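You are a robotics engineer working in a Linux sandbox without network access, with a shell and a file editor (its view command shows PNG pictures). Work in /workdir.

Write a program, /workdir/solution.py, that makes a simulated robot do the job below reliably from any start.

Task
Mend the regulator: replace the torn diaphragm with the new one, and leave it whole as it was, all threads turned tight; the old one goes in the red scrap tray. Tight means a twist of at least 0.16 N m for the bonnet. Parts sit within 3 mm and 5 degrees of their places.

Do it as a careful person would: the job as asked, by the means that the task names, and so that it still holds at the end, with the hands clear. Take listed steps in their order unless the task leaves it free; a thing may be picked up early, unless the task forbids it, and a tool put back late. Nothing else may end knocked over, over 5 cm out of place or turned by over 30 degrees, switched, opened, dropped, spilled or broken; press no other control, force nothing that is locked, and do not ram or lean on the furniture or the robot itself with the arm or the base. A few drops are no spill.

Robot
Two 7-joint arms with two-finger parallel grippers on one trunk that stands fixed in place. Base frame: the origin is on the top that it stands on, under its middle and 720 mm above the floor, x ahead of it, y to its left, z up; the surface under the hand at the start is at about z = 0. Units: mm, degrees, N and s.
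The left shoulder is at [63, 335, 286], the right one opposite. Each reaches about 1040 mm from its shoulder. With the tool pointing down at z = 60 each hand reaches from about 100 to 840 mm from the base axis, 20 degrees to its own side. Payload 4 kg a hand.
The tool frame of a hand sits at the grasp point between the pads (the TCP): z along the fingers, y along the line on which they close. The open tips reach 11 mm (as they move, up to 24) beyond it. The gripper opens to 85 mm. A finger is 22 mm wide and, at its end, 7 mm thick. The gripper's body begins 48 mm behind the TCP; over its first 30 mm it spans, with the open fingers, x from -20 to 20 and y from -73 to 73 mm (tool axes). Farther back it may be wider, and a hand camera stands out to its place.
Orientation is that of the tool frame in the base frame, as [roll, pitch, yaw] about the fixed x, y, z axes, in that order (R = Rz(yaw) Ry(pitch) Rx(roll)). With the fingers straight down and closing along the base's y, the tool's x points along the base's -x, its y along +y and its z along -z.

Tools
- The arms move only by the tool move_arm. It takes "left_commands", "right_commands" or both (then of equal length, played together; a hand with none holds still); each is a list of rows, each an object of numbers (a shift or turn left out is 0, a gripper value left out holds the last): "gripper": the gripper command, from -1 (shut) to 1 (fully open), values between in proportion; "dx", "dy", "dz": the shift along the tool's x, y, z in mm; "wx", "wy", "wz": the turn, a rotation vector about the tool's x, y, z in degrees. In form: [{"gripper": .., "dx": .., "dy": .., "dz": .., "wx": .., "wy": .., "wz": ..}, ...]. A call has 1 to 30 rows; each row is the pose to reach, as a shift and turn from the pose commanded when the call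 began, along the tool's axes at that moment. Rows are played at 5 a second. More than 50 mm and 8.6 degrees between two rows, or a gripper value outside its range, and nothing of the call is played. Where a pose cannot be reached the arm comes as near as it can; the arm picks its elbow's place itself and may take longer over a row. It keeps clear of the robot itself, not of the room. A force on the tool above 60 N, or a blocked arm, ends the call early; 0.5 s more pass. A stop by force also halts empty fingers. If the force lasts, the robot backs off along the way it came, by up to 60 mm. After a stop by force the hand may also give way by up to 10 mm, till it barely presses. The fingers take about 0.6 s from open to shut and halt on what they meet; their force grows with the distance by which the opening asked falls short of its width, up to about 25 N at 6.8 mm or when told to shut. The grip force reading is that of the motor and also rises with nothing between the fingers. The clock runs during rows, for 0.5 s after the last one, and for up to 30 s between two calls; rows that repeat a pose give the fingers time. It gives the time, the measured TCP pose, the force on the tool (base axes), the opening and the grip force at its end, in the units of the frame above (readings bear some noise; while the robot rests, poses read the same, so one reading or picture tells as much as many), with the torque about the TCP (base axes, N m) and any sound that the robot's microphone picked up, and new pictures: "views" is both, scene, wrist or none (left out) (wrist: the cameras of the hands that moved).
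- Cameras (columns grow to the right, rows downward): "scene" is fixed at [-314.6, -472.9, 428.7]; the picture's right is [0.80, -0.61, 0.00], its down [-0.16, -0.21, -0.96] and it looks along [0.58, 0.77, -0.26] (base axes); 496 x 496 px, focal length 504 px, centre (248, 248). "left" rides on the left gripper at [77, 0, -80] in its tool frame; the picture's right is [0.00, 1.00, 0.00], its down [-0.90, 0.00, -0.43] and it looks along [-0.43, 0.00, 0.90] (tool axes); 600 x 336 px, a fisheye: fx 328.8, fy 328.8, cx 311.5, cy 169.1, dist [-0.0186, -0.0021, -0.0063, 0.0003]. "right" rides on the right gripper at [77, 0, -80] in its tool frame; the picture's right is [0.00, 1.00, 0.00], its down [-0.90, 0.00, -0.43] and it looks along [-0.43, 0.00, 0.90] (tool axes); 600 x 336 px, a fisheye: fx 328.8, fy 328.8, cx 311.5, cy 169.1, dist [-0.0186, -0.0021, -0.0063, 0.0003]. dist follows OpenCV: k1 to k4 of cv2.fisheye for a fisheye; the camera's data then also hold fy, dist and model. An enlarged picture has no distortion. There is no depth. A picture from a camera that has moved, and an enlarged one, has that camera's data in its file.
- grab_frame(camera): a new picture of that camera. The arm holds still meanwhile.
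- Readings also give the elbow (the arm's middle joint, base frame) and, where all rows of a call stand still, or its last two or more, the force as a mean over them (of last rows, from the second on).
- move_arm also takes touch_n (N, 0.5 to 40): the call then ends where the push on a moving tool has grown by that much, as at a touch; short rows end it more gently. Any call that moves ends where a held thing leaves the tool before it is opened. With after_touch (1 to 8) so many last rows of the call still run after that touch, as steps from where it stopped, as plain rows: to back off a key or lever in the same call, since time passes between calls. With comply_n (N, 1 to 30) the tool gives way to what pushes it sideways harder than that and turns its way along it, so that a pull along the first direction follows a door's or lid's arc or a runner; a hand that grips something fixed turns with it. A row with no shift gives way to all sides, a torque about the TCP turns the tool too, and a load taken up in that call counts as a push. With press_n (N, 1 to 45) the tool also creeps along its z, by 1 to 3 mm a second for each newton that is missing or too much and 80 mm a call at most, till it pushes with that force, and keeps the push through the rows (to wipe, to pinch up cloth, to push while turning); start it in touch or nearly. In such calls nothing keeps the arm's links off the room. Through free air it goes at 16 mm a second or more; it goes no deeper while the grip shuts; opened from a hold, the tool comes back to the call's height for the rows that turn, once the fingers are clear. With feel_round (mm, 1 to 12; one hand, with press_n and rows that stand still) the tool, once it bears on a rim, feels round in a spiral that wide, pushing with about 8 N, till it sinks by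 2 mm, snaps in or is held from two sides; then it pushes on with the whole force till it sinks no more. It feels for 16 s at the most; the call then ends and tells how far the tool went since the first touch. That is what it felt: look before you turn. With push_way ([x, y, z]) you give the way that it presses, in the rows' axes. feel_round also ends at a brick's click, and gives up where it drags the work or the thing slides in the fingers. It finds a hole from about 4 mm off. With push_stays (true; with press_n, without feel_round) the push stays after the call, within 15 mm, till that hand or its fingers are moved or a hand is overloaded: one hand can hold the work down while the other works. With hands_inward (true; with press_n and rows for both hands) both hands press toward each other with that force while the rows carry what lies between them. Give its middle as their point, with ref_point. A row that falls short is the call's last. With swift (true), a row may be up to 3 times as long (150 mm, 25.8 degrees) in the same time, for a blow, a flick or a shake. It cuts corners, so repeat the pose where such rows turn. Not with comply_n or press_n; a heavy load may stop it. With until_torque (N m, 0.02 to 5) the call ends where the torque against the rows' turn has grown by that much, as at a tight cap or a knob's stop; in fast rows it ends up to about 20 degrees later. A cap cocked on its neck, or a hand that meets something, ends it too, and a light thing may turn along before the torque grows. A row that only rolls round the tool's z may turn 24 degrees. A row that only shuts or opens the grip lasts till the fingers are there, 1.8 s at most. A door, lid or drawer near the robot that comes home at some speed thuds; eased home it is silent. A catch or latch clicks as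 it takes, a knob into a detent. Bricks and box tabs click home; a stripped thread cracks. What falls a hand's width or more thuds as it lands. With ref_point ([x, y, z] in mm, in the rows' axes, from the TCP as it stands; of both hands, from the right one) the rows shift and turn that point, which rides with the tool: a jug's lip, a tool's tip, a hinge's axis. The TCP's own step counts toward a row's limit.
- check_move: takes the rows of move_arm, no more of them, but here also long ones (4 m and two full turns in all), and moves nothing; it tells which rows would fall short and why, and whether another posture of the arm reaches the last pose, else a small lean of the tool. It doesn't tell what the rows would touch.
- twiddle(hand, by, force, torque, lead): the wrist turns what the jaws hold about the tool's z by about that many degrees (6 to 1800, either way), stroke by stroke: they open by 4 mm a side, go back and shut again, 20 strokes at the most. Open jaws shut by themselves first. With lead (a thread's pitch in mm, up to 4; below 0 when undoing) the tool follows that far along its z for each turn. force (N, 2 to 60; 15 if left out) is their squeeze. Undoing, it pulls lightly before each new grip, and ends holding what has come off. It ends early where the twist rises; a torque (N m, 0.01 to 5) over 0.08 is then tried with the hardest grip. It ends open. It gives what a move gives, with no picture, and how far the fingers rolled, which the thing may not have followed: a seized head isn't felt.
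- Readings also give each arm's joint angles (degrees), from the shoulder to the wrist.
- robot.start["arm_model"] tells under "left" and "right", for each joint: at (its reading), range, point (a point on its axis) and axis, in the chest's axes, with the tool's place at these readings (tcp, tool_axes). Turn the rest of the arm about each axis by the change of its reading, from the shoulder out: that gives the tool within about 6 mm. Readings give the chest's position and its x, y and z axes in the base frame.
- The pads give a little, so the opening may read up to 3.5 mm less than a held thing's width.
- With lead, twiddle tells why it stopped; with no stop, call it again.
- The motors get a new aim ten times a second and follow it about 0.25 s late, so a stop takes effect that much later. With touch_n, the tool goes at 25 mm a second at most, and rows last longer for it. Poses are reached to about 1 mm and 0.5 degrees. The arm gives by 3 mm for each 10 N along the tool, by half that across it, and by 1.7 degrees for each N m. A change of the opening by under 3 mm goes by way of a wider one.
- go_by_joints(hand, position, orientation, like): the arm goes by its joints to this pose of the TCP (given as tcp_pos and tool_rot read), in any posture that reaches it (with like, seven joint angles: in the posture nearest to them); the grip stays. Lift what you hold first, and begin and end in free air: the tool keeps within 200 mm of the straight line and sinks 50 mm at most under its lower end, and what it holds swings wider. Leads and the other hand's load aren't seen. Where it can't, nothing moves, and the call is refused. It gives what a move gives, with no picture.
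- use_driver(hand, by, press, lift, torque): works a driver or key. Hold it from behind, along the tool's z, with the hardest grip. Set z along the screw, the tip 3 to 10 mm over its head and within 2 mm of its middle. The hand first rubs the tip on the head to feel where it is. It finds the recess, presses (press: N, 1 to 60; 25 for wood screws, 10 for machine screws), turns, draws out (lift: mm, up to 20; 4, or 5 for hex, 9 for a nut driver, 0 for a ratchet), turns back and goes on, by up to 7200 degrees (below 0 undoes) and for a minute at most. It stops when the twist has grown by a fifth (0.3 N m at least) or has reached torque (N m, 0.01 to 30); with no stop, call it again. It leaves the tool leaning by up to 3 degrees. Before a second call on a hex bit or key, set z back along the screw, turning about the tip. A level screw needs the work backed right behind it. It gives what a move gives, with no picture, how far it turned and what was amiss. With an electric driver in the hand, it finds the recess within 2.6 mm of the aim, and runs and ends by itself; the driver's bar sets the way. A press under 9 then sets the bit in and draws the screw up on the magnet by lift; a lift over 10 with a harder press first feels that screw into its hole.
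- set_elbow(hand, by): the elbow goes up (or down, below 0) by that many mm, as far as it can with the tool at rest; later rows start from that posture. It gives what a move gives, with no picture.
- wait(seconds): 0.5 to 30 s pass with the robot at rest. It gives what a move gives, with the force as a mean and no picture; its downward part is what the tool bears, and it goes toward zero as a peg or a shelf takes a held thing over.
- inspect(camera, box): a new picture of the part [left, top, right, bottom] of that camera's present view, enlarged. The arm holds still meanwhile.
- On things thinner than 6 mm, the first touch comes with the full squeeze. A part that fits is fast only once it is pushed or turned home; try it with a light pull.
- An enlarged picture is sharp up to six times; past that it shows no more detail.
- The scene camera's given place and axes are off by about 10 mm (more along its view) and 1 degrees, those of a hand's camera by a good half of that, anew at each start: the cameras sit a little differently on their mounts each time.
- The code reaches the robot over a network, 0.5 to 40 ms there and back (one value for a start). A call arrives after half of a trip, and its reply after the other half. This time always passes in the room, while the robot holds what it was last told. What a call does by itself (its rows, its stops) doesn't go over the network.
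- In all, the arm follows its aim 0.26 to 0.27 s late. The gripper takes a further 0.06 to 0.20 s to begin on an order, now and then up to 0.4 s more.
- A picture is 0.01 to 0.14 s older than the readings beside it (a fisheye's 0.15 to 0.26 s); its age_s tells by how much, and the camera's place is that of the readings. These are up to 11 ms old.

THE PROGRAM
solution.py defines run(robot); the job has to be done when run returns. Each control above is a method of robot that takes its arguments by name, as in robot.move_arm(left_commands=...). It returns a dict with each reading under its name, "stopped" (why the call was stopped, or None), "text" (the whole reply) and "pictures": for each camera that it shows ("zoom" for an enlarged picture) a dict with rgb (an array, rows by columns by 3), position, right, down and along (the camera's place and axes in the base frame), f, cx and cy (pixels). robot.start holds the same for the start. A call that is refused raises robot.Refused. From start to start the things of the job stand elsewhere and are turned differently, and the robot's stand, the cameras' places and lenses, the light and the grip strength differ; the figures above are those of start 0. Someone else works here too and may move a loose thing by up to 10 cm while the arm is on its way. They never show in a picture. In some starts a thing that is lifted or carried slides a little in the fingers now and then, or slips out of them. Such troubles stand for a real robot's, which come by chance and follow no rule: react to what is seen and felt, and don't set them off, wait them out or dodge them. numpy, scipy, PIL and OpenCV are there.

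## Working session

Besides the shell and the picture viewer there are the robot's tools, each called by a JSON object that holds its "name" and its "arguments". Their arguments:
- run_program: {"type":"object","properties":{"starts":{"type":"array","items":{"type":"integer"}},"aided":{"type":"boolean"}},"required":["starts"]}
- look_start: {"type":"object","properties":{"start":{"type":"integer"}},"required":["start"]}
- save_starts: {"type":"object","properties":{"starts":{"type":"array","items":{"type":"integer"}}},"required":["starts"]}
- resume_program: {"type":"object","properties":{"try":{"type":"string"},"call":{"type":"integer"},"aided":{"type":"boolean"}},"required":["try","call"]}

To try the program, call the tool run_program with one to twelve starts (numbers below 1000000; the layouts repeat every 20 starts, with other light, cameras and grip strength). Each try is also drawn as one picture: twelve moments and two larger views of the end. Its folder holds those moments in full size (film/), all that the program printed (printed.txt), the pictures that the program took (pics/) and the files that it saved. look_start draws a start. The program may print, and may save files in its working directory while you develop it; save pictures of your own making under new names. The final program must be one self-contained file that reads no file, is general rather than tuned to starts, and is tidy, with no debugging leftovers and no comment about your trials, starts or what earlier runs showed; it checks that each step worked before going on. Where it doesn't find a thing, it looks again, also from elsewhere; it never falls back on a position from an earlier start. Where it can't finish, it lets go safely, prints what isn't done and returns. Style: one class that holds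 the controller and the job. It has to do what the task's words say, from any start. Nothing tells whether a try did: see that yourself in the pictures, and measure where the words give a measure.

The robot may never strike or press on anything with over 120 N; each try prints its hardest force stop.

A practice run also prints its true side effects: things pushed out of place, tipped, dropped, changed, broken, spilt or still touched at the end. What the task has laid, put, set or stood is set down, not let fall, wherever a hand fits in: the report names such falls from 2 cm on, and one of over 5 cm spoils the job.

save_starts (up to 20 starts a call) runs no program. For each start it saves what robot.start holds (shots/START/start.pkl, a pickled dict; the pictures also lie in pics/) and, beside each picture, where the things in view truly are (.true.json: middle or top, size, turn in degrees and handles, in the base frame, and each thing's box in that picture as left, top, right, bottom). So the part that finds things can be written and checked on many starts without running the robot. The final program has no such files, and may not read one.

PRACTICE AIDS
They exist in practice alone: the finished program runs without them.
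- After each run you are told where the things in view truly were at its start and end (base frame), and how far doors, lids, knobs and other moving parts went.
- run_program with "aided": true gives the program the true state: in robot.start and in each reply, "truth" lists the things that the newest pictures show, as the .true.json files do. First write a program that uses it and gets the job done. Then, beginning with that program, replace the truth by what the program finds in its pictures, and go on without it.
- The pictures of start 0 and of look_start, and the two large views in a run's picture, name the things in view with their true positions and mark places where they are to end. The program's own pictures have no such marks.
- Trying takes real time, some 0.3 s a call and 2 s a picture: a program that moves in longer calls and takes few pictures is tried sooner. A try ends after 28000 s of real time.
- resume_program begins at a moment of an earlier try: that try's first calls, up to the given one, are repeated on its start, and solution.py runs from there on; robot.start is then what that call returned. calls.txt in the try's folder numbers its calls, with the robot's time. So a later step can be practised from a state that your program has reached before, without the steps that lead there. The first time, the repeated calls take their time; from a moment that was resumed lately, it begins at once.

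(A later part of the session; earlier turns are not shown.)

```bash
cd /workdir && sed -n 420,800p main.py
```

```text
            if not self.hold:
                pose = self.locate(part)
                if tilt_of(pose.axis) < 1 and pose.foot[2] < 1 and norm(pose.foot[:2] - self.body) > 70:
                    return
            if self.hold or self.pick(part):
                self.set_aside()
        raise RuntimeError(f'the {part.name} could not be set aside')

    def scrap(self):
        taken = False
        for _ in range(ATTEMPTS):
            if not self.hold:
                if self.look_into_tray() and taken:
                    self.poses[TORN.name] = self.poses[TRAY.name]
                    return
                if not self.pick(TORN):
                    continue
            taken, tray = True, self.poses[TRAY.name].foot[:2]
            self.set_down(tray, TRAY_FLOOR, self.best_yaw([*tray, TRAY_FLOOR + TORN.grip], TORN.width + PLAY))
        raise RuntimeError('the torn diaphragm did not get into the tray')

    def assemble(self):
        """Build the stack from below; what a mishap has disturbed is taken off and fitted again."""
        stack, level = [NEW, SPRING, BONNET], 0
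        for _ in range(3 * ATTEMPTS):
            if not self.pick(stack[level]):
                continue
            if self.install():
                level += 1
                if level == len(stack):
                    return
                continue
            self.clear(stack[level])
            while level and not self.seated(stack[level - 1]):
                level -= 1
                self.clear(stack[level])
        raise RuntimeError(f'the {stack[level].name} did not go into its seat')

    # ------------------------------------------------------------ the thread

    def unscrew(self):
        self.approach_bonnet()
        height = TIGHT_FOOT
        for grip in (BONNET.grip, SKIRT_GRIP):
            self.grip_bonnet(height, -90, grip)
            self.turn(-30, step=3)
            if abs(self.twist()) < 0.13:
                break
        else:
            raise RuntimeError('the bonnet does not come loose')
        for stroke in range(14):
            self.grip_bonnet(height, -90)
            self.turn(-180)
            height = min(height + PITCH / 2, BONNET.seat)
            if stroke >= 6:
                self.take_hold(BONNET, placed([*self.body, height]))
                if not self.nudge([0, 0, 12], step=2, touch_n=6):
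                    return
                if not self.holding():
                    return
                self.hold = None
                self.relax()
        raise RuntimeError('the bonnet does not come off')

    def tighten(self):
        self.approach_bonnet()
        height, turned = BONNET.seat, 0
        for stroke in range(14):
            self.grip_bonnet(height, 90)
            if stroke == 0:
                self.nudge([0, 0, -1.5])
            start = self.yaw()
            stopped = self.turn(180, until_torque=0.15)
            turned += start - self.yaw()
            height = max(BONNET.seat - turned / 360 * PITCH, TIGHT_FOOT)
            if stopped and self.draw_tight(height):
                break
        else:
            raise RuntimeError('the bonnet does not get tight')
        self.open_fingers(BONNET.width + PLAY)
        self.check_bonnet_home(turned)

    def draw_tight(self, height):
        """Turn on in small steps till the twist is there; False if the bonnet still runs freely."""
        for grip in (BONNET.grip, SKIRT_GRIP):
            self.grip_bonnet(height, 20, grip)
            twists = []
            while len(twists) < 25 and sum(twist > 0.1 for twist in twists) < 8:
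                self.turn(2, hold=1)
                twists.append(self.twist())
                if twists[-1] >= TIGHT_AIM:
                    break
            best = max(twists)
            if best >= TIGHT + 0.05:
                print(f'The bonnet was tightened with {best:.2f} N m.')
                return True
            if best < 0.1:
                return False
        raise RuntimeError('the fingers slip on the bonnet before it is tight')

    def check_bonnet_home(self, turned):
        """A bonnet that has jammed on its way stands too high."""
        pose = self.poses[BONNET.name] = placed([*self.body, TIGHT_FOOT])
        views = []
        for twist in (30, -50):
            self.rise(TIGHT_FOOT + BONNET.height + HOVER)
            self.move(self.tool()[0], easy_yaw(self.body) + twist, hold=2)
            views.append(self.zoom(middle(BONNET, pose), 55))
        seen = fit_place(views, BONNET, pose, free_height=True)
        if seen.foot[2] > TIGHT_FOOT + 2.5:
            raise RuntimeError(f'the bonnet jammed {seen.foot[2] - TIGHT_FOOT:.0f} mm high after {turned:.0f} degrees')

    def approach_bonnet(self):
        if not self.approach(self.plan_grasp(BONNET)):
            raise RuntimeError('the hand does not get over the bonnet')

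    def grip_bonnet(self, foot, twist, grip=BONNET.grip):
        """Let go, roll the wrist to the given twist and grip the bonnet on the body anew."""
        gap = BONNET.width + PLAY if grip == BONNET.grip else 2 * BONNET.radius + 14
        self.open_fingers(max(gap, self.opening() + 12) if self.opening() > 55 else gap)
        target = np.array([*self.body, foot + grip])
        self.roll_to(easy_yaw(self.body) + twist)
        if self.tool()[0][2] > target[2] + 4 and self.nudge([0, 0, target[2] - self.tool()[0][2]], step=5, touch_n=6):
            raise RuntimeError('the fingers do not get round the bonnet')
        self.move(target, easy_yaw(self.body) + twist, hold=1)
        self.settle(target)
        self.close_fingers()
        if not BONNET.width - 4 < self.opening() < 2 * BONNET.radius + 3:
            raise RuntimeError('the bonnet is not between the fingers')

    def turn(self, angle, step=15, hold=0, **options):
        """Roll the tool along the thread; above 0 screws in."""
        count = int(np.ceil(abs(angle) / step))
        angles = [angle * min(k, count) / count for k in range(1, count + hold + 1)]
        return self.play([row((0, 0, a / 360 * PITCH), (0, 0, a)) for a in angles], **options)

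    def roll_to(self, yaw):
        angle = self.yaw() - yaw
        count = int(np.ceil(abs(angle) / 23))
        if abs(angle) > 8:
            self.play([row(turn=(0, 0, angle * k / count)) for k in range(1, count + 1)])

    def twist(self):
        """The torque about the vertical, as the mean of a few readings."""
        torques = [self.reading['right_torque'][2]]
        for _ in range(3):
            self.reading = self.robot.wait(seconds=0.5)
            torques.append(self.reading['right_torque'][2])
        return float(np.mean(torques))

    # ------------------------------------------------------------ picking up

    def pick(self, part):
        """One try at gripping the part where it is."""
        self.locate(part)
        grasp = self.plan_grasp(part)
        if not self.approach(grasp):
            return False
        for _ in range(5):
            moved = self.measure(part)
            if moved is None or moved < 2.5:
                break
        if moved is None:
            self.shunned.append(grasp)
            return False
        planned, grasp = grasp, self.plan_grasp(part, keep=grasp)
        if norm(grasp.point - planned.point) > 15:
            return False
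        self.move([*grasp.point[:2], grasp.hover], grasp.yaw, grasp.tilt, hold=1)
        if not self.nudge(grasp.point - self.tool()[0], step=4, touch_n=4):
            self.settle(grasp.point)
        if norm(self.tool()[0] - grasp.point) > grasp.slack:
            self.shunned.append(grasp)
        else:
            moved = self.measure(part)
            if moved is not None and moved < 3:
                self.close_fingers()
                if abs(self.opening() - grasp.width) < 5:
                    self.take_hold(part, self.poses[part.name], grasp.right_it)
                    return True
                self.open_fingers(grasp.gap)
                self.lost.add(part.name)
                self.shunned.append(grasp)
        self.rise(grasp.hover)
        return False

    def plan_grasp(self, part, keep=None):
        """The best way to grip the part as it was last seen, or the given way moved to that place."""
        grasps = ways_to_grip(part, self.poses[part.name])
        if keep:
            grasp = min(grasps, key=lambda grasp: difference(grasp, keep))
        else:
            clutter = self.obstacles(part)
            grasps.sort(key=lambda grasp: crowding(clutter, grasp.point, grasp.yaw, grasp.tilt, grasp.gap) + grasp.cost
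                        + 20 * sum(difference(grasp, failed) < 20 for failed in self.shunned))
            grasp = next((grasp for grasp in grasps if abs(grasp.yaw - easy_yaw(grasp.point)) <= MAX_TWIST
                          and self.reachable(grasp.point, grasp.yaw, grasp.tilt)), None)
        if grasp is None:
            raise RuntimeError(f'the {part.name} is out of reach')
        self.poses[part.name] = grasp.pose
        return grasp

    def approach(self, grasp):
        """Bring the open hand over the part; False if something is in the way."""
        over = overhead(grasp.point, max(TRAVEL, grasp.hover), grasp.yaw, grasp.tilt)
        if norm(self.tool()[0][:2] - over[:2]) > 12 or abs(self.yaw() - grasp.yaw) + abs(self.tilt() - grasp.tilt) > 15:
            self.rise(over[2])
            high = overhead(over, np.clip(self.tool()[0][2], over[2], 310), grasp.yaw, grasp.tilt)
            self.move(high, grasp.yaw, grasp.tilt, gap=grasp.gap)
        over[2] = np.clip(self.tool()[0][2], grasp.hover, over[2])
        self.move(over, grasp.yaw, grasp.tilt, gap=grasp.gap, hold=2)
        over[2] = grasp.hover
        if self.tool()[0][2] > grasp.hover + 3:
            self.nudge(over - self.tool()[0], hold=2, touch_n=4)
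        if norm(self.tool()[0] - over) > 8:
            self.shunned.append(grasp)
            self.rise(TRAVEL)
            return False
        return True

    def take_hold(self, part, pose, right_it=True):
        """Note how the part lies in the shut fingers, and how the camera sees it there."""
        tcp, axes = self.tool()
        centre, axis = (middle(part, pose) - tcp) @ axes, pose.axis @ axes
        grasp = np.array([centre[0], centre[2], np.degrees(np.arctan2(axis[0], -axis[2]))])
        self.hold = Record(part=part, grasp=grasp, first=grasp, right_it=right_it, by_ends=abs(axis[1]) > 0.7,
                           askew=tilt_of(pose.axis) > 4 or abs(grasp[2]) > 4)
        self.hold.first_seen = self.see_held()

    def held_pose(self, tcp=None, axes=None, grasp=None, aside=0.0):
        """The pose of the held part for a pose of the tool, by default the present one."""
        tcp, axes = self.tool() if tcp is None else (tcp, axes)
        x, z, lean = self.hold.grasp if grasp is None else grasp
        axis = axes[:, 1] if self.hold.by_ends else axes @ [np.sin(np.radians(lean)), 0, -np.cos(np.radians(lean))]
        return placed(tcp + axes @ [x, aside, z] - axis * self.hold.part.height / 2, axis)

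    def see_held(self):
        """The place of the part's middle and its lean in the fingers as the picture shows them, or None."""
        part, (tcp, axes) = self.hold.part, self.tool()
        if part is TORN:
            return None
        view = self.zoom(middle(part, self.held_pose()) + 4 * axes[:, 2], part.height / 3 + part.radius + 12)

        def grasp_at(values):
            return self.hold.grasp + [values[0] + np.radians(values[2]) * part.height / 6, values[1], values[2]]

        def pose_at(values):
            return self.held_pose(tcp, axes, grasp_at(values), values[3])
        values = fit([view], part, pose_at, [3, 5, 8, 1], rounds=3)
        return grasp_at(values) if likeness(view, part, pose_at(values)) > 0.5 else None

    def holding(self):
        """Whether the part is still in the fingers; if not, it counts as lost."""
        if self.hold and self.opening() < 5:
            self.poses[self.hold.part.name] = self.held_pose()
            self.lost.add(self.hold.part.name)
            self.hold = None
        return bool(self.hold)

    def check_hold(self):
        """Look whether the held part has slid; False if it is gone."""
        if not self.holding():
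            return False
        hold, seen = self.hold, self.see_held()
        if seen is not None:
            change = seen - (hold.first if hold.first_seen is None else hold.first_seen)
            sight = hold.first[:2] - self.lens_place[[0, 2]]
            sideways = (change[0] * sight[1] - change[1] * sight[0]) / norm(sight)
            if abs(sideways) > 1.3 or norm(change[:2]) > 4 or abs(change[2]) > 6:
                hold.grasp, hold.askew = hold.first + change, True
        return True

    # ------------------------------------------------------------ carrying and putting down

    def station(self, xy, height, yaw, tilt):
        """The TCP that puts the held part over xy with its lowest point at the given height."""
        pose = self.held_pose(np.zeros(3), tool_axes(yaw, tilt))
        return np.array([*(xy - middle(self.hold.part, pose)[:2]), height - lowest(self.hold.part, pose)])

    def held_height(self):
        return lowest(self.hold.part, self.held_pose())

    def upright_tilt(self):
        """The tool's tilt that rights the held part as far as the table allows."""
        lean = self.hold.grasp[2]
        return float(np.clip(lean, -35, 65)) if self.hold.right_it and abs(lean) > 1 else 0.0

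    def lift(self):
        """Raise the held part till it clears the regulator; one that leans is righted on the way."""
        part, pose = self.hold.part, self.held_pose()
        if 8 < tilt_of(pose.axis) < 50 and self.hold.right_it and self.held_height() < part.entry:
            xy = self.body if norm(pose.foot[:2] - self.body) < 15 else pose.foot[:2]
            tilt = self.upright_tilt()
            self.move(self.station(xy, pose.foot[2] + 16, self.yaw(), tilt), self.yaw(), tilt, step=3, touch_n=12)
        if self.holding() and self.held_height() < part.carry - 20:
            if self.nudge([0, 0, 20], step=5, touch_n=12) and self.holding():
                self.relax()
                self.let_go(self.tool()[0][2] + HOVER)
                self.lost.add(part.name)
        while self.holding() and self.held_height() < part.carry - 4:
            self.move(self.tool()[0] + [0, 0, part.carry - self.held_height()], step=CARRY_STEP, hold=2)
            self.check_hold()
        return self.holding()

    def carry(self, xy, height, yaw):
        """Take the held part over xy and lower it by touch to the given height."""
        if not self.lift():
            return False
        tilt = self.upright_tilt()
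        self.move(self.station(xy, self.hold.part.carry, yaw, tilt), yaw, tilt, step=CARRY_STEP, hold=2)
        if not self.check_hold():
            return False
        tilt = self.upright_tilt()
        self.move(self.station(xy, self.hold.part.carry, yaw, tilt), yaw, tilt, step=CARRY_STEP, hold=1)
        if self.holding():
            self.nudge([0, 0, height - self.held_height()], step=5, hold=2, touch_n=4)
        return self.check_hold()

    def set_aside(self):
        """Stand the held part on a free spot near the regulator."""
        spot, yaw = self.free_spot()
        return self.set_down(spot, 0, yaw)

    def set_down(self, xy, floor, yaw):
        part = self.hold.part
        if not self.carry(xy, floor + 18, yaw):
            return False
        if self.held_height() < floor + 24:
            tilt = self.upright_tilt()
            self.move(self.station(xy, floor + 12, yaw, tilt), yaw, tilt, step=6, touch_n=3)
            if self.holding() and self.held_height() > floor + 4:
                self.nudge([0, 0, floor - 8 - self.held_height()], step=1.6, touch_n=2.5)
        if not self.holding():
            return False
        if self.held_height() > floor + 18:
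            self.clutter[norm(GROUND[..., :2] - xy, axis=-1) < 30] = 1
            return False
        pose = self.held_pose()
        if tilt_of(pose.axis) < 45:
            pose = placed([*pose.foot[:2], floor])
        self.poses[part.name] = pose
        self.let_go(floor + part.height + HOVER)
        return self.measure(part) is not None

    def install(self):
        """Put the held part into its seat in the body; False if it isn't there afterwards."""
        part, yaw = self.hold.part, easy_yaw(self.body)
        if not self.lift() or self.hold.askew or not self.carry(self.body, part.entry + 8, yaw) or self.hold.askew:
            return False
        for _ in range(3):
            height = min(self.held_height() + 2, part.entry + 4)
            self.settle([*self.body, height], self.held_pose)
            self.nudge([0, 0, part.seat - 4 - height], step=1.5, touch_n=5)
            if not self.holding():
                return False
            if self.held_pose().foot[2] < part.seat + 1.2:
                break
        else:
            self.play([row()] * 3, press_n=10, feel_round=3)
            self.relax()
            if not self.holding() or self.held_pose().foot[2] > part.seat + 1.5:
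                return False
            self.settle([*self.body, self.held_pose().foot[2]], self.held_pose)
        self.let_go(part.seat + part.height + HOVER)
        return self.seated(part)

    def let_go(self, height):
        self.relax()
        self.open_fingers(self.opening() + PLAY)
        self.hold = None
        self.rise(height)
        self.move(self.tool()[0], tilt=0, hold=2)

    def obstacles(self, part):
        """The clutter map with the other loose things where they are now."""
        clutter = self.clutter.copy()
        clutter[norm(GROUND[..., :2] - self.body, axis=-1) < 62] = 1
        for other in (BONNET, SPRING, NEW, TORN, TRAY):
            if other is not part:
                clutter[norm(GROUND[..., :2] - middle(other, self.poses[other.name])[:2], axis=-1) < other.radius + 3] = 1
        return clutter
```

```bash
cd /workdir && sed -n 800,1250p main.py
```

```text
        return clutter

    def free_spot(self):
        """A bare place near the regulator, and the yaw at which the hand has most room there."""
        part, tilt = self.hold.part, self.upright_tilt()
        clutter = self.obstacles(part)
        room = cv2.distanceTransform((clutter < 0.3).astype(np.uint8), cv2.DIST_L2, 5) * CELL
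        cost = (0.3 * norm(GROUND[..., :2] - self.body, axis=-1) - np.minimum(room, 60)
                + np.maximum(0, 170 - norm(GROUND, axis=-1)) + 1000 * (room < part.radius + 6)
                + np.maximum(0, norm(GROUND[..., :2] - SHOULDER[:2], axis=-1) - 560) / 2)
        twists = TWISTS if self.hold.right_it else [15, -15] if self.hold.by_ends else [105, -105]
        options = []
        for _ in range(8):
            cell = np.unravel_index(np.argmin(cost), cost.shape)
            spot = GROUND[cell][:2]
            if cost[cell] > 500:
                break
            for yaw in easy_yaw(spot) + np.array(twists if tilt < 30 else range(-120, 121, 20)):
                point = self.station(spot, 0, yaw, tilt)
                options.append((cost[cell] / 5 + crowding(clutter, point, yaw, tilt, self.opening() + PLAY), spot, point, yaw))
            cost[norm(GROUND - GROUND[cell], axis=-1) < 35] = 1000
        for _, spot, point, yaw in sorted(options, key=lambda option: option[0])[:40]:
            if self.reachable(point, yaw, tilt):
                return spot, yaw
        raise RuntimeError(f'there is no free place for the {part.name}')

    def best_yaw(self, point, gap):
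        clutter = self.obstacles(TRAY)
        for yaw in sorted(easy_yaw(point) + np.array(TWISTS), key=lambda yaw: crowding(clutter, point, yaw, 0, gap)):
            if self.reachable(point, yaw, 0):
                return yaw
        raise RuntimeError('the scrap tray is out of reach')

    # ------------------------------------------------------------ finding things

    def find_regulator(self, shots):
        self.grey = np.median(np.concatenate([shot.picture['rgb'].reshape(-1, 3) for shot in shots]), axis=0)
        views = [self.view(shot) for shot in shots]
        for pose in self.candidates(BONNET, views)[:2]:
            ring = np.concatenate([pose.foot * [1, 1, 0] + np.c_[CIRCLE * r, np.zeros(len(CIRCLE))] for r in (76, 84)])
            colours = []
            for shot, view in zip(shots, views):
                for column, line in np.round(project(view, ring)).astype(int):
                    if 0 <= line < view.free.shape[0] and 0 <= column < view.free.shape[1] and view.free[line, column]:
                        colours.append(shot.picture['rgb'][line, column])
            self.grey = np.median(colours, axis=0)
            if self.calibrate(pose.foot[:2]):
                return True
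        return False

    def calibrate(self, xy):
        """Find the camera's mount and the regulator's axis from views of the bonnet from all round."""
        mark, shots = np.array([0, 0, 18.0]), []
        pose = placed([*xy, TIGHT_FOOT])
        self.mount = np.zeros(6)
        for (x, y, height), twist in CALIBRATION_POSES:
            yaw = easy_yaw(xy) + twist
            point = [*pose.foot[:2], height] + tool_axes(yaw) @ [x, y, 0]
            if not self.reachable(point, yaw, 0):
                return False
            self.move(point, yaw, hold=3)
            shots.append(self.shoot(middle(BONNET, pose), 62))
            if len(shots) == 1:
                view = self.view(shots[0])
                seen = fit_place([view], BONNET, pose, free_height=True)
                if likeness(view, BONNET, seen) < 0.7 or abs(seen.foot[2] - TIGHT_FOOT) > 30:
                    return False
                pose = fit_place([view], BONNET, pose)

        def errors(values, sightings):
            self.mount = values[:6]
            terms = [values[:3] / 6, values[3:6] / 0.6]
            for shot, sighting in zip(shots, sightings):
                camera = self.camera(shot.picture)
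                miss = camera.axes @ (np.r_[values[6:], TIGHT_FOOT] + mark - camera.position) - sighting
                far = norm(sighting)
                deep = miss @ sighting / far
                terms.append([*(miss - deep * sighting / far) / 0.2, deep / far / 0.008])
            return np.concatenate(terms)

        for _ in range(2):
            sightings = []
            for shot in shots:
                view = self.view(shot)
                ray = (pose.foot + mark - view.position) / norm(pose.foot + mark - view.position)
                ways = np.vstack([across(ray), 3 * ray])
                values = fit([view], BONNET, lambda v: placed(pose.foot + v @ ways), [4, 4, 3], rounds=3)
                sightings.append(view.axes @ (pose.foot + values @ ways + mark - view.position))
            solution = least_squares(errors, np.r_[self.mount, pose.foot[:2]], args=(sightings,), loss='soft_l1')
            self.mount, pose = solution.x[:6], placed([*solution.x[6:], TIGHT_FOOT])
        if np.median(norm(solution.fun[6:].reshape(-1, 4), axis=1)) > 4:
            self.mount = np.zeros(6)
            return False
        self.body = pose.foot[:2]
        return True

    def candidates(self, part, views):
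        """The places at which wide views from several lookouts may show the part, the likeliest first."""
        last, found = self.poses.get(part.name), []
        points = [point for point in crossings(views, part, 30 if self.body is None else 16) if self.may_be_at(part, point)]
        if last:
            points.sort(key=lambda point: norm(point[:2] - last.foot[:2]))
        for point in points[:12]:
            cuts = [cut_out(view, point, part.height / 2 + part.radius + 15) for view in views]
            cuts = [cut for cut in cuts if cut and evidence(cut, part.colour)[30:90, 30:90].max() > 0]
            if len(cuts) >= 2:
                pose = fit_place(cuts, part, placed(point - 0.3 * part.height * UP), free_height=True)
                pose.score = rating(cuts, part, pose)
                if pose.score > 0.25 and self.may_be_at(part, pose.foot) and all(norm(pose.foot - p.foot) > 12 for p in found):
                    found.append(pose)
        return sorted(found, key=lambda pose: (norm(pose.foot[:2] - last.foot[:2]) / 1000 if last else 0) - pose.score)

    def may_be_at(self, part, point):
        """Whether the part could reach to this point, resting on the table or on the regulator."""
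        on_regulator = self.body is None or norm(point[:2] - self.body) < 75
        return norm(point[:2]) < 620 and -45 < point[2] < (150 if on_regulator else part.height + 25)

    def examine(self, part, point):
        """The part's pose from enlarged views of the place from three sides, or None if it isn't there."""
        views, radius = [], part.height / 2 + part.radius + 22
        for twist in (-60, 0, 60, -100, 100):
            yaw = easy_yaw(point) + twist
            outward = point[:2] + 30 * tool_axes(yaw)[:2, 0] - SHOULDER[:2]
            place = overhead(SHOULDER[:2] + outward * min(1, 640 / norm(outward)), 300)
            if len(views) < 3 and self.reachable(place, yaw, 0):
                self.rise(300)
                self.move(place, yaw, gap=85, hold=2)
                views.append(self.zoom(point, radius))
        cuts = [cut for cut in (cut_out(view, point, radius) for view in views) if cut]
        if len(cuts) < 2:
            return None
        pose = fit_place(views, part, placed(point - part.height / 2 * UP), free_height=True)
        if rating(views, part, pose) < 0.9:
            axes = [leaning(tilt, azimuth) for tilt in (35, 100) for azimuth in range(0, 360, 60)] + [-UP]
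            rough = max((fit_pose(cuts, part, middle(part, pose), axis, rounds=1) for axis in axes),
                        key=lambda tried: overlap(cuts, part, tried))
            tilted = fit_pose(views, part, middle(part, rough), rough.axis)
            if tilt_of(tilted.axis) > 8 and rating(views, part, tilted) > rating(views, part, pose) + 0.03:
                pose = tilted
        ground = lowest(part, pose)
        if rating(views, part, pose) < 0.6 or ground < -8 or (ground > 14 and norm(pose.foot[:2] - self.body) > 100):
            return None
        if ground < 3.5:
            pose.foot[2] -= ground
        return pose

    def search(self, part, views=()):
        """Look for the part from one lookout after another, and closely at all that may be it."""
        last = self.poses.get(part.name)
        near = last.foot[:2] if last else self.body
        lookouts = sorted(LOOKOUTS, key=lambda lookout: norm(lookout[0][:2] - 90 * tool_axes(lookout[1])[:2, 0] - near))
        views, examined = list(views), []
        for number, (point, yaw) in enumerate(2 * lookouts):
            if number == len(lookouts):
                examined = []
            if number or not views:
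                views.append(self.view(self.look_from(point, yaw)))
            for pose in self.candidates(part, views[-5:])[:3] if len(views) >= 3 else []:
                if part is TRAY and pose.score > 0.7:
                    return placed([*pose.foot[:2], 0])
                if part is not TRAY and all(norm(pose.foot[:2] - other) > 15 for other in examined):
                    examined.append(pose.foot[:2])
                    pose = self.examine(part, middle(part, pose))
                    if pose:
                        return pose
        raise RuntimeError(f'the {part.name} was not found')

    def locate(self, part):
        """Where the part is. A lost one is sought, at last also under the bonnet."""
        if part.name in self.lost:
            try:
                self.poses[part.name] = self.search(part)
            except RuntimeError:
                if part is BONNET or not (self.pick(BONNET) and self.set_aside()):
                    raise
                self.poses[part.name] = self.search(part)
            self.lost.discard(part.name)
        return self.poses[part.name]

    def measure(self, part):
        """Look closely at the part; how far it is from where it was thought, or None if it isn't there."""
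        old = self.poses[part.name]
        view = self.zoom(middle(part, old), part.height / 3 + part.radius + 12)
        if tilt_of(old.axis) < 1:
            new = fit_place([view], part, old)
        else:
            new = fit_pose([view], part, middle(part, old), old.axis, free_height=False)
        if likeness(view, part, new) < 0.55:
            self.lost.add(part.name)
            return None
        self.poses[part.name] = new
        self.lost.discard(part.name)
        return norm(middle(part, new) - middle(part, old))

    def seated(self, part):
        """Look whether the part sits in its seat in the body."""
        point = np.array([*self.body, part.seat + part.height + HOVER])
        if norm(self.tool()[0] - point) > 8:
            self.rise(TRAVEL)
            self.move([*self.body, TRAVEL], easy_yaw(self.body), gap=60)
            self.move(point, hold=2)
        self.poses[part.name] = placed([*self.body, part.seat])
        off = self.measure(part)
        if off is not None and off < 2.6:
            return True
        self.lost.add(part.name)
        return False

    def look_into_tray(self):
        """Make sure of the tray's place; whether something lies in it."""
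        for _ in range(2):
            pose = self.poses[TRAY.name]
            yaw = self.best_yaw(overhead(pose.foot, TRAVEL), 85)
            self.rise(TRAVEL)
            self.move(overhead(pose.foot, TRAVEL), yaw, gap=85, hold=2)
            view = cut_out(self.view(self.shoot()), middle(TRAY, pose), 100)
            pose = self.poses[TRAY.name] = fit_place([view], TRAY, pose)
            if likeness(view, TRAY, pose) > 0.5:
                return foreign_area(view, pose) > 350
            self.poses[TRAY.name] = self.search(TRAY)
        raise RuntimeError('the scrap tray is not to be seen')

    def look_from(self, point, yaw):
        self.rise(min(point[2], 330))
        self.move(point, yaw, 0, gap=85, hold=2)
        return self.shoot()

    def shoot(self, point=None, radius=None):
        """A wide picture, or an enlarged one of what lies within the radius round the point."""
        tcp, axes = self.tool()
        if point is None:
            picture = self.robot.grab_frame(camera='right')['pictures']['right']
        else:
            nominal = dict(zip(('right', 'down', 'along'), self.lens_axes @ axes.T), position=tcp + axes @ self.lens_place)
            camera = self.camera({**self.lens, **nominal})
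            size = np.array(self.lens['rgb'].shape[1::-1])
            half = np.clip(camera.f * radius / norm(point - camera.position), 40, size[1] / 2 - 1)
            pixel = np.clip(project(camera, point), half, size - half)
            box = [int(value) for value in (*(pixel - half), *(pixel + half))]
            picture = self.robot.inspect(camera='right', box=box)['pictures']['zoom']
        return Record(picture=picture, tcp=tcp, axes=axes, opening=self.opening(), point=point)

    def zoom(self, point, radius):
        return self.view(self.shoot(point, radius))

    def camera(self, picture):
        """The camera's lens and its true place for a picture."""
        axes = np.array([picture[key] for key in ('right', 'down', 'along')])
        return Record(position=np.array(picture['position']) + self.mount[:3] @ axes,
                      axes=Rotation.from_rotvec(self.mount[3:], degrees=True).as_matrix() @ axes,
                      f=picture['f'], centre=np.array([picture['cx'], picture['cy']]),
                      dist=picture['dist'] if picture.get('model') == 'fisheye' else None)

    def view(self, shot):
        """A picture made ready for fitting: log colours relative to the mat, the fingers masked."""
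        view, rgb = self.camera(shot.picture), np.asarray(shot.picture['rgb'], np.float32)
        if shot.point is not None:
            rgb = cv2.resize(rgb, None, fx=0.5, fy=0.5, interpolation=cv2.INTER_AREA)
            view.f, view.centre = view.f / 2, (view.centre - 0.5) / 2
        view.scale = view.f / (view.position[2] if shot.point is None else norm(shot.point - view.position))
        view.log = np.log(cv2.GaussianBlur(rgb, (0, 0), 0.6) / self.grey.astype(np.float32) + 0.065) - np.log(np.float32(1.065))
        view.free, view.maps = np.ones(rgb.shape[:2], np.uint8), {}
        gap, tip = shot.opening / 2, tip_reach(shot.opening)
        links = [(12, [(gap - 0.5, -20), (gap + 9, -20), (gap - 0.5, tip + 1), (gap + 9, tip + 1)]),
                 (14, [(gap + 5, -20), (gap + 24, -20), (gap + 5, tip - 8), (gap + 15, tip - 8)]),
                 (20, [(gap + 2, -48), (75, -48), (gap + 2, -14), (75, -14)])]
        for (half, corners), side in product(links, (-1, 1)):
            points = np.array([(x, side * y, z) for x in (-half, half) for y, z in corners])
            fill_hull(view.free, view, shot.tcp + points @ shot.axes.T, 0)
        return view

    # ------------------------------------------------------------ moving

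    def tool(self, hand='right'):
        return (np.array(self.reading[f'{hand}_tcp_pos'], float),
                Rotation.from_euler('xyz', self.reading[f'{hand}_tool_rot'], degrees=True).as_matrix())

    def opening(self):
        return self.reading['right_opening']

    def yaw(self):
        tcp, axes = self.tool()
        return easy_yaw(tcp) + wrap(azimuth_of(axes[:, 1]) - 90 - easy_yaw(tcp))

    def tilt(self):
        axes = self.tool()[1]
        return np.degrees(np.arctan2(axes[2, 0], -axes[2, 2]))

    def play(self, rows, **options):
        """Play rows with the right hand; why they were stopped, or None."""
        self.reading = self.robot.move_arm(right_commands=rows, **options)
        return self.reading['stopped']

    def row_to(self, point, yaw, tilt, gap=None):
        tcp, axes = self.tool()
        turn = Rotation.from_matrix(axes.T @ tool_axes(yaw, tilt)).as_rotvec(degrees=True)
        return row((point - tcp) @ axes, turn, gap)

    def move(self, point, yaw=None, tilt=None, step=40, hold=0, gap=None, **options):
        """Go straight to a pose; a yaw or tilt that is left out stays as it is."""
        start = np.array([*self.tool()[0], self.yaw(), self.tilt()])
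        if tilt is None:
            tilt = 0 if yaw is not None or abs(start[4]) < 1.5 else start[4]
        goal = np.array([*point, start[3] if yaw is None else yaw, tilt])
        count = int(max(1, np.ceil(norm((goal - start)[:3]) / step), np.ceil(norm((goal - start)[3:]) / 7.5)))
        poses = [start + (goal - start) * min(k, count) / count for k in range(1, count + hold + 1)]
        for first in range(0, len(poses), 22):
            rows = [self.row_to(pose[:3], pose[3], pose[4], gap) for pose in poses[first:first + 22]]
            stopped = self.play(rows, **options)
            if stopped and (options or (self.hold and not self.holding())):
                return
            if stopped:
                raise RuntimeError(f'the arm was stopped on its way ({stopped})')

    def nudge(self, shift, step=10, hold=0, **options):
        """Shift the hand without turning it; why it was stopped, or None."""
        shift = np.asarray(shift, float) @ self.tool()[1]
        count = int(np.clip(np.ceil(norm(shift) / step), 1, 30 - hold))
        return self.play([row(shift * min(k, count) / count) for k in range(1, count + hold + 1)], **options)

    def settle(self, target, pose=None):
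        """Creep till the TCP, or the foot of the pose that the function gives, is at the target."""
        for _ in range(6):
            error = target - (pose().foot if pose else self.tool()[0])
            if norm(error[:2]) < 0.4 and abs(error[2]) < 0.8:
                return
            if self.nudge(error * (0.85 if norm(error) > 2 else 0.6), step=4, hold=1):
                return

    def relax(self):
        """Give way to a push or pull along the vertical."""
        force = self.reading['right_contact_force'][2]
        if abs(force) > 4:
            self.nudge([0, 0, 0.3 * (force - np.sign(force) * 2)], hold=1)

    def rise(self, height):
        tcp = self.tool()[0]
        point = overhead(tcp, height, self.yaw(), self.tilt())
        if tcp[2] < point[2] - 1:
            self.move(point)

    def open_fingers(self, gap):
        self.play([row(gap=gap)] * 2)

    def close_fingers(self):
        self.play([row(gap=0)] * 3)

    def reachable(self, point, yaw, tilt):
        """Whether the hand gets to the pose by way of the travelling height."""
        tcp, point = self.tool()[0], np.asarray(point, float)
        above = overhead(point, max(point[2], TRAVEL), yaw, tilt)
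        halfway = (overhead(tcp, max(tcp[2], TRAVEL), self.yaw(), self.tilt()) + above) / 2
        rows = [self.row_to(halfway, (self.yaw() + yaw) / 2, (self.tilt() + tilt) / 2),
                self.row_to(above, yaw, tilt), self.row_to(point, yaw, tilt)]
        return 'every row is in reach' in self.robot.check_move(right_commands=rows)['text']

    def park_left_hand(self):
        """Lift the idle hand and take it out of the other's way."""
        for goal in ([*self.tool('left')[0][:2], LEFT_PARK[2]], LEFT_PARK):
            tcp, axes = self.tool('left')
            count = int(np.clip(np.ceil(norm(goal - tcp) / 40), 1, 30))
            rows = [row((goal - tcp) @ axes * k / count) for k in range(1, count + 1)]
            self.reading = self.robot.move_arm(left_commands=rows)
            if self.reading['stopped']:
                raise RuntimeError('the left arm could not be moved out of the way')

    def withdraw(self):
        """Set down what is still held, open the fingers and lift the hand clear."""
        try:
            if self.holding():
                self.nudge([0, 0, -5 - self.held_height()], step=4, touch_n=3)
            self.relax()
            self.open_fingers(min(85, self.opening() + PLAY))
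            self.hold = None
            self.rise(300)
        except (RuntimeError, self.robot.Refused) as trouble:
            print(f'The hand could not be drawn back: {trouble}.')


def run(robot):
    RegulatorJob(robot).run()
```

```bash
cd /workdir && cat dbg.py drop.py show.py; ls runs | tail -20
```

```text
# ======================= DEBUG
import functools, pickle, time as _time
_LOG = open('dbg.txt', 'w')
_TN = {'bonnet': 'bonnet', 'spring': 'range spring', 'new diaphragm': 'diaphragm', 'torn diaphragm': 'torn diaphragm', 'scrap tray': 'red scrap tray'}
np.set_printoptions(precision=1, suppress=True, linewidth=200)
class _Spy:
    def __init__(s, r):
        s._r = r; s.start = r.start; s.Refused = r.Refused; s.n = 0; s.truth = {}; s.depth = 0; s.pics = 0; s.hook = None
    def __getattr__(s, name):
        f = getattr(s._r, name)
        def g(**kw):
            if s.hook: kw = s.hook(name, kw) or kw
            rep = f(**kw); s.n += 1
            for t in rep.get('truth') or []: s.truth[t['name']] = dict(t, n=s.n)
            if name in ('move_arm', 'wait'):
                extra = [x[:160] for x in rep['text'].split('\n') if x and not x.startswith(('left_', 'right_', 'chest', 'clock', 'right joints', 'left joints', 'hardest', 'stops so'))]
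                extra = ['TOUCH' if 'as was asked' in x else x for x in extra]
                rows = kw.get('right_commands') or []
                _LOG.write('  ' * s.depth + f"#{s.n} {name[:4]} n{len(rows)} { {k: v for k, v in kw.items() if 'commands' not in k} or ''} t{rep['clock']} {rep['right_tcp_pos']} {rep['right_tool_rot']} F{rep['right_contact_force']} T{rep['right_torque'][2]} op{rep['right_opening']} {extra or ''}\n")
            elif name in ('inspect', 'grab_frame'):
                s.pics += 1; _LOG.write('  ' * s.depth + f"#{s.n} {name} pic{s.pics}\n")
            elif name == 'check_move' and 'every row' not in rep['text']:
                _LOG.write('  ' * s.depth + f"#{s.n} check {rep['text'][:200]!r}\n")
            _LOG.flush()
            return rep
        return g
def _fmt(v):
    if isinstance(v, Record):
        d = vars(v)
        if 'name' in d: return d['name']
        if 'foot' in d: return f"<{v.foot} tilt {tilt_of(v.axis):.0f} az {azimuth_of(v.axis):.0f}" + (f" s{v.score:.2f}>" if 'score' in d else '>')
        if 'point' in d and 'yaw' in d: return f"<grasp {v.point} twist {v.yaw - easy_yaw(v.point):.0f} w{v.width:.0f} tilt {v.tilt:.0f} {v.right_it}>"
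        return '<rec>'
    if isinstance(v, (list, tuple)): return '[' + ' '.join(_fmt(x) for x in v) + ']'
    if isinstance(v, float): return f'{v:.2f}'
    return str(v)
def _wrap(name):
    f = getattr(RegulatorJob, name)
    @functools.wraps(f)
    def g(self, *a, **k):
        spy = self.robot; _LOG.write('  ' * spy.depth + f"> {name} {' '.join(_fmt(x) for x in a)}\n"); spy.depth += 1; t0 = _time.process_time()
        try: r = f(self, *a, **k)
        finally: spy.depth -= 1
        part = next((x for x in a if isinstance(x, Record) and hasattr(x, 'name')), None) or (self.hold.part if self.hold else None); more = ''
        if part and name in ('measure', 'search', 'examine', 'see_held', 'check_hold', 'seated', 'take_hold'):
            t = spy.truth.get(_TN[part.name]); p = self.held_pose() if self.hold else r if name in ('search', 'examine') else self.poses.get(part.name)
            if p: more += f' pose {_fmt(p)}'
            if t and p and 'centre' in t: more += f" TRUE mid {t['centre']} tilt {t.get('tilt')} err {middle(part, p) - t['centre']} age {spy.n - t['n']}"
            if self.hold: more += f' grasp {self.hold.grasp} askew {self.hold.askew}'
        if name == 'calibrate': more = f" mount {self.mount} body {self.body} grey {self.grey} TRUE {spy.truth.get('bonnet', {}).get('centre')}"
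        _LOG.write('  ' * spy.depth + f"< {name} {_fmt(r)}{more} cpu {_time.process_time() - t0:.1f}\n"); _LOG.flush()
        return r
    setattr(RegulatorJob, name, g)
for _n in 'survey clear scrap assemble unscrew tighten draw_tight check_bonnet_home grip_bonnet twist pick plan_grasp approach take_hold see_held check_hold lift carry set_down install let_go free_spot calibrate candidates examine search measure seated look_into_tray withdraw'.split():
    if hasattr(RegulatorJob, _n): _wrap(_n)
_fa = foreign_area
def foreign_area(v, t):
    a = _fa(v, t); _LOG.write(f'foreign area {a:.0f}\n'); return a
def run(robot):
    spy = _Spy(robot)
    if 'right' not in (robot.start.get('pictures') or {}) or robot.start['pictures']['right'].get('model') != 'fisheye':
        spy.start = dict(robot.wait(seconds=0.5)); spy.start['pictures'] = robot.grab_frame(camera='right')['pictures']
    job = RegulatorJob(spy)
    try: _SCRIPT(job, spy) if '_SCRIPT' in globals() else job.run()
    except Exception:
        import traceback; print(traceback.format_exc()[-1200:])
    print('calls', spy.n, 'pics', spy.pics, 'clock', job.reading['clock'])

def _state(job, mount, body, grey, **poses):
    job.mount, job.body, job.grey = np.array(mount), np.array(body), np.array(grey, float)
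    job.clutter = np.zeros(GROUND.shape[:2]); job.clutter[norm(GROUND, axis=-1) < 60] = 1; job.clutter[GROUND[..., 0] > 450] = 1; job.clutter[GROUND[..., 1] < -190] = 1
    for p, k in ((BONNET, 'b'), (SPRING, 's'), (NEW, 'n'), (TORN, 't'), (TRAY, 'y')): job.poses[p.name] = placed(poses[k])
def _tell(spy, *names, cams=('right', 'scene')):
    seen = {}
    for c in cams:
        for t in spy.grab_frame(camera=c).get('truth') or []: seen[t['name']] = t
    for n in names: print(n, {k: seen[n].get(k) for k in ('centre', 'tilt', 'yaw')} if n in seen else None)
def _SCRIPT(job, spy):
    rng = np.random.default_rng(int(abs(sum(spy.start['right_tcp_pos']) * 10)) + _SEED)
    events = _EVENTS or [_ALL[i] for i in rng.choice(len(_ALL), _N, replace=False)]
    count, carry = {}, job.carry
    def dropping(xy, height, yaw):
        part = job.hold.part; k = count[part.name] = count.get(part.name, -1) + 1
        if (part.name, k) in events and job.lift():
            f = rng.choice([0, 0, rng.uniform(0.1, 0.9), 1]) if _F is None else _F
            a = job.tool()[0]; b = job.station(xy, part.carry, yaw, 0); y = job.yaw() + f * (yaw - job.yaw())
            tilt = rng.uniform(-12, 12); p = job.station(middle(part, job.held_pose())[:2] + f * (b - a)[:2] + rng.normal(0, 2, 2), part.carry - rng.uniform(0, 12), y, tilt)
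            job.move(p, y, tilt, step=16); job.play([row(gap=job.opening() + 12)] * 4); job.play([row(gap=0)] * 3)
            job.holding(); seen = {}
            for c in ('right', 'scene'):
                for t in spy.grab_frame(camera=c).get('truth') or []: seen[t['name']] = t
            t = seen.get(_TN[part.name]); msg = f"DROP {part.name} {k} f{f:.2f} tilt {tilt:.0f} -> {t and (t['centre'], t['tilt'])}"
            print(msg); _LOG.write(msg + '\n')
            return False
        return carry(xy, height, yaw)
    job.carry = dropping
    job.run()
_ALL = [('bonnet', 0), ('bonnet', 1), ('spring', 0), ('spring', 1), ('torn diaphragm', 0), ('new diaphragm', 0)]
_EVENTS = None; _N = 2; _F = None; _SEED = 0
import sys,re
skip=re.compile(r'^ *(#|> (see_held|check_hold|twist|measure|take_hold|plan_grasp|grip_bonnet|candidates|examine|approach|lift|let_go|free_spot|look_into_tray|seated|carry)|< (grip_bonnet|see_held|let_go|approach True|lift True|carry True|seated True))')
def quiet(l):
    m=re.search(r'err \[([^\]]*)\]',l)
    if m and re.search(r'< (check_hold True|measure \d|take_hold)',l):
        e=[abs(float(x)) for x in m.group(1).split()]
        return max(e)<1.6 and 'askew True' not in l
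    return False
for r in sys.argv[1:]:
    print('=====',r)
    for l in open(f'runs/{r}/dbg.txt'):
        l=l.rstrip()
        if l.strip().startswith('#') and (("['" in l and 'TOUCH' not in l and 'torque grew' not in l) or 'press_n' in l or 'check ' in l): print(l[:260]); continue
        if not skip.match(l) and not quiet(l): print(re.sub(r' cpu \S+| age 0| az -?\d+','',l)[:200])
014_start17
014_start22
014_start7
015_start17
016_start0
016_start1
016_start3
016_start4
016_start5
016_start6
016_start8
016_start9
017_start0
017_start10
017_start12
017_start3
017_start4
017_start5
017_start6
017_start8
```

```bash
cd /workdir && grep -n "DROP" runs/017_start{6,8,10,12}/dbg.txt; echo; tail -12 runs/017_start6/dbg.txt | cut -c1-330; echo; tail -12 runs/017_start12/dbg.txt | cut -c1-330
```

```text
runs/017_start6/dbg.txt:307:DROP torn diaphragm 0 f0.74 tilt -4 -> ([313.0, 214.0, 15.0], 128)
runs/017_start6/dbg.txt:514:DROP bonnet 1 f1.00 tilt 10 -> ([416.0, 97.0, 39.0], 144)
runs/017_start8/dbg.txt:168:DROP bonnet 0 f0.00 tilt -7 -> ([274.0, 28.0, 24.0], 102)
runs/017_start10/dbg.txt:184:DROP bonnet 0 f0.00 tilt 2 -> ([400.0, 202.0, 24.0], 101)
runs/017_start12/dbg.txt:238:DROP spring 0 f1.00 tilt 9 -> ([348.0, 3.0, 14.0], 80)
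runs/017_start12/dbg.txt:346:DROP spring 1 f0.00 tilt -1 -> ([354.0, 8.0, 13.0], 81)

      < measure 1.11 pose <[149.  117.2  33.8] tilt 104 az -1> TRUE mid [186.0, 117.0, 24.0] tilt 102 err [-1.2 -0.6  0.7] age 0 cpu 0.5
    < set_down True cpu 2.5
    > pick bonnet
      > plan_grasp bonnet
      < plan_grasp <grasp [194.7 116.2  34.3] twist -75 w32 tilt -25 True> cpu 0.0
      > approach <grasp [194.7 116.2  34.3] twist -75 w32 tilt -25 True>
        #466 move n2  t662.6 [191.7, 116.1, 191.6] [179.9, 0.0, 179.8] F[-0.3, -0.1, -0.4] T0.02 op52.0 
        #467 move n22  t667.6 [193.3, 113.8, 190.3] [-179.9, 21.5, 23.6] F[0.2, -0.5, -0.7] T0.06 op44.1 ['right hand out of reach, approached as far as the arm can: row 22 (row 22: joint 6, 7 at its end (1 is at the shoulder); short by 1.0 mm and 3.0 degrees)']
> withdraw 
  #468 move n2  t668.8 [193.4, 113.7, 190.3] [-179.9, 21.5, 23.7] F[0.2, 0.0, 0.2] T0.03 op62.8 
  #469 move n3  t669.5 [193.1, 111.7, 201.2] [-179.9, 21.5, 23.7] F[0.0, 0.1, -0.6] T-0.04 op62.8 ['right hand out of reach, approached as far as the arm can: row 1 (row 1: joint 6, 7 at its end (1 is at the shoulder); short by 25.0 mm and 0.0 degrees)']
< withdraw None cpu 0.0

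        > check_hold 
          > see_held 
            #299 inspect pic60
          < see_held [-0.6 19.2 61.4] pose <[267.7 -41.3 114.4] tilt 86 az -53> TRUE mid [279.0, -56.0, 115.0] tilt 90 err [ 0.6 -1.3  0.7] age 0 grasp [-0.7 19.8 61.5] askew True cpu 0.3
        < check_hold True pose <[267.7 -41.3 114.4] tilt 86 az -53> TRUE mid [279.0, -56.0, 115.0] tilt 90 err [ 0.6 -1.3  0.7] age 0 grasp [-0.7 19.8 61.5] askew True cpu 0.3
      < lift True cpu 0.3
      #300 move n22  t442.7 [237.1, -36.8, 135.2] [-179.8, -27.5, 57.2] F[-1.7, 0.7, 0.5] T0.0 op20.8 ['right hand out of reach, approached as far as the arm can: row 17 (row 17: joint 4 at its end (1 is at the shoulder); short by 3.0 mm and 4.0 degrees)']
> withdraw 
  #301 move n25 {'touch_n': 3} t443.9 [238.1, -35.5, 127.9] [-179.9, -27.0, 57.2] F[-0.4, 0.2, -0.4] T0.0 op20.8 ['right hand out of reach, approached as far as the arm can: row 3 (row 3: joint 4 at its end (1 is at the shoulder); short by 5.0 mm and 0.0 degrees)']
  #302 move n2  t445.1 [238.1, -35.5, 127.9] [-179.9, -27.0, 57.2] F[-0.7, -0.1, -0.5] T-0.02 op40.0 
  #303 move n5  t446.6 [238.0, -34.8, 300.1] [-180.0, -27.1, 57.2] F[0.9, 0.0, 0.3] T0.02 op40.0 
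< withdraw None cpu 0.0
```

```bash
cd /workdir && python show.py 017_start8 | sed -n 14,75p | cut -c1-230
```

```text
> unscrew
  < plan_grasp <grasp [245.2 115.2 106. ] twist 0 w33 tilt 0 True>
  < twist 0.03
< unscrew None
> clear bonnet
  < free_spot [[280.   0.] -123.21]
  > set_down [280.   0.] 0 -123.21
DROP bonnet 0 f0.00 tilt -7 -> ([274.0, 28.0, 24.0], 102)
  < set_down False
  > search bonnet
    < candidates [<[257.3  21.9  26.7] tilt 0 s0.35> <[454.  207.7  31.4] tilt 0 s0.38> <[463.4  47.7  28.9] tilt 0 s0.25>]
    < examine <[238.1  17.   32.7] tilt 103> pose <[238.1  17.   32.7] tilt 103> TRUE mid [274.0, 28.0, 24.0] tilt 102 err [-1.6 -0.   0.5]
  < search <[238.1  17.   32.7] tilt 103> pose <[238.1  17.   32.7] tilt 103> TRUE mid [274.0, 28.0, 24.0] tilt 102 err [-1.6 -0.   0.5]
  > pick bonnet
    < plan_grasp <grasp [281.9  31.   34.3] twist -41 w32 tilt -25 True>
    < plan_grasp <grasp [283.6  31.3  34.4] twist -41 w32 tilt -25 True>
    < measure 1.48 pose <[241.1  17.   31.9] tilt 102> TRUE mid [274.0, 28.0, 24.0] tilt 102 err [1.6 0.3 0.5]
    < take_hold None pose <[240.8  18.3  31.9] tilt 102> TRUE mid [273.0, 28.0, 24.0] tilt 102 err [2.3 1.1 0.5] grasp [-3.5 13.1 76.5] askew True
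  < pick True
    #152 check 'right hand would fall short: row 2, 3 (row 2: joint 4 at its end (1 is at the shoulder); short by 16.0 mm and 23.0 degrees; no clear posture reaches the last pose from here; it does with the tool turn'
    #153 check 'right hand would fall short: row 2, 3 (row 2: joint 4 at its end (1 is at the shoulder); short by 10.0 mm and 22.0 degrees; no clear posture reaches the last pose from here; it does with the tool turn'
    #154 check 'right hand would fall short: row 2, 3 (row 2: joint 4 at its end (1 is at the shoulder); short by 9.0 mm and 21.0 degrees; no clear posture reaches the last pose from here; it does with the tool turne'
    #155 check 'right hand would fall short: row 2, 3 (row 2: joint 4 at its end (1 is at the shoulder); short by 19.0 mm and 28.0 degrees; no clear posture reaches the last pose from here; it does with the tool turn'
    #156 check 'right hand would fall short: row 2, 3 (row 2: joint 4 at its end (1 is at the shoulder); short by 12.0 mm and 25.0 degrees; no clear posture reaches the last pose from here; it does with the tool turn'
    #157 check 'right hand would fall short: row 2, 3 (row 2: joint 4 at its end (1 is at the shoulder); short by 28.0 mm and 27.0 degrees; no clear posture reaches the last pose from here; it does with the tool turn'
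    #158 check 'right hand would fall short: row 2, 3 (row 2: joint 4 at its end (1 is at the shoulder); short by 6.0 mm and 14.0 degrees; no clear posture reaches the last pose from here; it does with the tool turne'
    #159 check 'right hand would fall short: row 2, 3 (row 2: joint 4 at its end (1 is at the shoulder); short by 10.0 mm and 15.0 degrees; no clear posture reaches the last pose from here; it does with the tool turn'
    #160 check 'right hand would fall short: row 2, 3 (row 2: joint 4 at its end (1 is at the shoulder); short by 7.0 mm and 18.0 degrees; no clear posture reaches the last pose from here; it does with the tool turne'
  < free_spot [[350.  60.] -106.23]
  > set_down [350.  60.] 0 -106.23
        < check_hold True pose <[233.2  14.1 159.9] tilt 105> TRUE mid [274.0, 27.0, 152.0] tilt 102 err [-6.7 -2.1 -1.9] grasp [-11.1  19.4  80.3] askew True
      < check_hold True pose <[347.3  53.5 116.1] tilt 24> TRUE mid [349.0, 59.0, 179.0] tilt 12 err [  2.4   9.  -29.1] grasp [-26.9  35.6  89.1] askew True
      #168 move n24 {'touch_n': 4} t259.7 [346.4, 40.4, 183.2] [-178.9, -64.6, 73.0] F[-0.2, -0.2, -1.7] T0.0 op32.9 ['right hand out of reach, approached as far as the arm can: row 7 (row 7: joint 4 at its end (1 is at the should
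      < check_hold True pose <[347.2  45.7 102.4] tilt 28> TRUE mid [349.0, 51.0, 172.0] tilt 13 err [  3.3  11.5 -37. ] grasp [-33.8  41.4  93. ] askew True
  < set_down False
    #170 check 'right hand would fall short: row 1, 2, 3 (row 1: joint 4 at its end (1 is at the shoulder); short by 67.0 mm and 16.0 degrees; no clear posture reaches the last pose from here; it does with the tool t'
    #171 check 'right hand would fall short: row 1, 2, 3 (row 1: joint 4 at its end (1 is at the shoulder); short by 51.0 mm and 18.0 degrees; no clear posture reaches the last pose from here; it does with the tool t'
    #172 check 'right hand would fall short: row 1, 2, 3 (row 1: joint 4 at its end (1 is at the shoulder); short by 50.0 mm and 9.0 degrees; no clear posture reaches the last pose from here)'
    #173 check 'right hand would fall short: row 1, 2, 3 (row 1: joint 4 at its end (1 is at the shoulder); short by 65.0 mm and 6.0 degrees; no clear posture reaches the last pose from here)'
    #174 check 'right hand would fall short: row 1, 2, 3 (row 1: joint 4 at its end (1 is at the shoulder); short by 82.0 mm and 4.0 degrees; no clear posture reaches the last pose from here)'
    #175 check 'right hand would fall short: row 1, 2, 3 (row 1: joint 4 at its end (1 is at the shoulder); short by 85.0 mm and 14.0 degrees; no clear posture reaches the last pose from here; it does with the tool t'
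    #176 check 'right hand would fall short: row 1, 2, 3 (row 1: joint 4 at its end (1 is at the shoulder); short by 51.0 mm and 28.0 degrees; another posture of the arm reaches the last pose)'
    #177 check 'right hand would fall short: row 1, 2, 3 (row 1: joint 4 at its end (1 is at the shoulder); short by 62.0 mm and 3.0 degrees; no clear posture reaches the last pose from here; it does with the tool tu'
    #178 check 'right hand would fall short: row 1, 2, 3 (row 1: joint 4 at its end (1 is at the shoulder); short by 68.0 mm and 26.0 degrees; another posture of the arm reaches the last pose)'
    #179 check 'right hand would fall short: row 1, 2, 3 (row 1: joint 4 at its end (1 is at the shoulder); short by 47.0 mm and 1.0 degrees; no clear posture reaches the last pose from here; it does with the tool tu'
  < free_spot [[245.  -5.] -79.16]
  > set_down [245.  -5.] 0 -79.16
        < check_hold True pose <[347.9  45.5 135.2] tilt 32> TRUE mid [349.0, 51.0, 211.0] tilt 13 err [  4.2  13.5 -44.4] grasp [-39.7  46.3  96.7] askew True
        < check_hold True pose <[347.   45.6 136.1] tilt 37> TRUE mid [349.0, 52.0, 219.0] tilt 12 err [  4.1  14.9 -53.3] grasp [-46.7  51.8 101.7] askew True
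        < check_hold True pose <[346.7  46.1 148.3] tilt 35> TRUE mid [348.0, 52.0, 229.0] tilt 12 err [  4.5  14.3 -50.3] grasp [-43.8  49.8  99.5] askew True
      < check_hold True pose <[249.6 -27.1 144.4] tilt 35> TRUE mid [249.0, -21.0, 225.0] tilt 12 err [ -3.4  15.  -50.4] grasp [-44.3  50.1 100.2] askew True
      < check_hold True pose <[249.  -26.   29.9] tilt 39> TRUE mid [248.0, -19.0, 115.0] tilt 12 err [ -3.4  16.  -56.5] grasp [-49.4  53.6 104.1] askew True
    < measure None pose <[250.1 -27.4   0. ] tilt 0> TRUE mid [271.0, -120.0, 24.0] tilt 102 err [-20.9  92.6  13. ]
  < set_down False
  > search bonnet
    < candidates [<[ 267.7 -109.8   34. ] tilt 0 s0.36> <[458.   64.7  33.8] tilt 0 s0.26>]
    < examine <[262.7 -83.8  32.8] tilt 103> pose <[262.7 -83.8  32.8] tilt 103> TRUE mid [271.0, -120.0, 24.0] tilt 102 err [-0.1  1.1  0.6]
  < search <[262.7 -83.8  32.8] tilt 103> pose <[262.7 -83.8  32.8] tilt 103> TRUE mid [271.0, -120.0, 24.0] tilt 102 err [-0.1  1.1  0.6]
  > pick bonnet
    < plan_grasp <grasp [ 273.1 -128.6   34.3] twist -121 w32 tilt -25 True>
    < plan_grasp <grasp [ 273.8 -129.9   34.4] twist -120 w32 tilt -25 True>
    < measure 7.08 pose <[264.6 -91.2  28. ] tilt 95> TRUE mid [271.0, -120.0, 24.0] tilt 102 err [ 2.  -7.1  0.6]
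```

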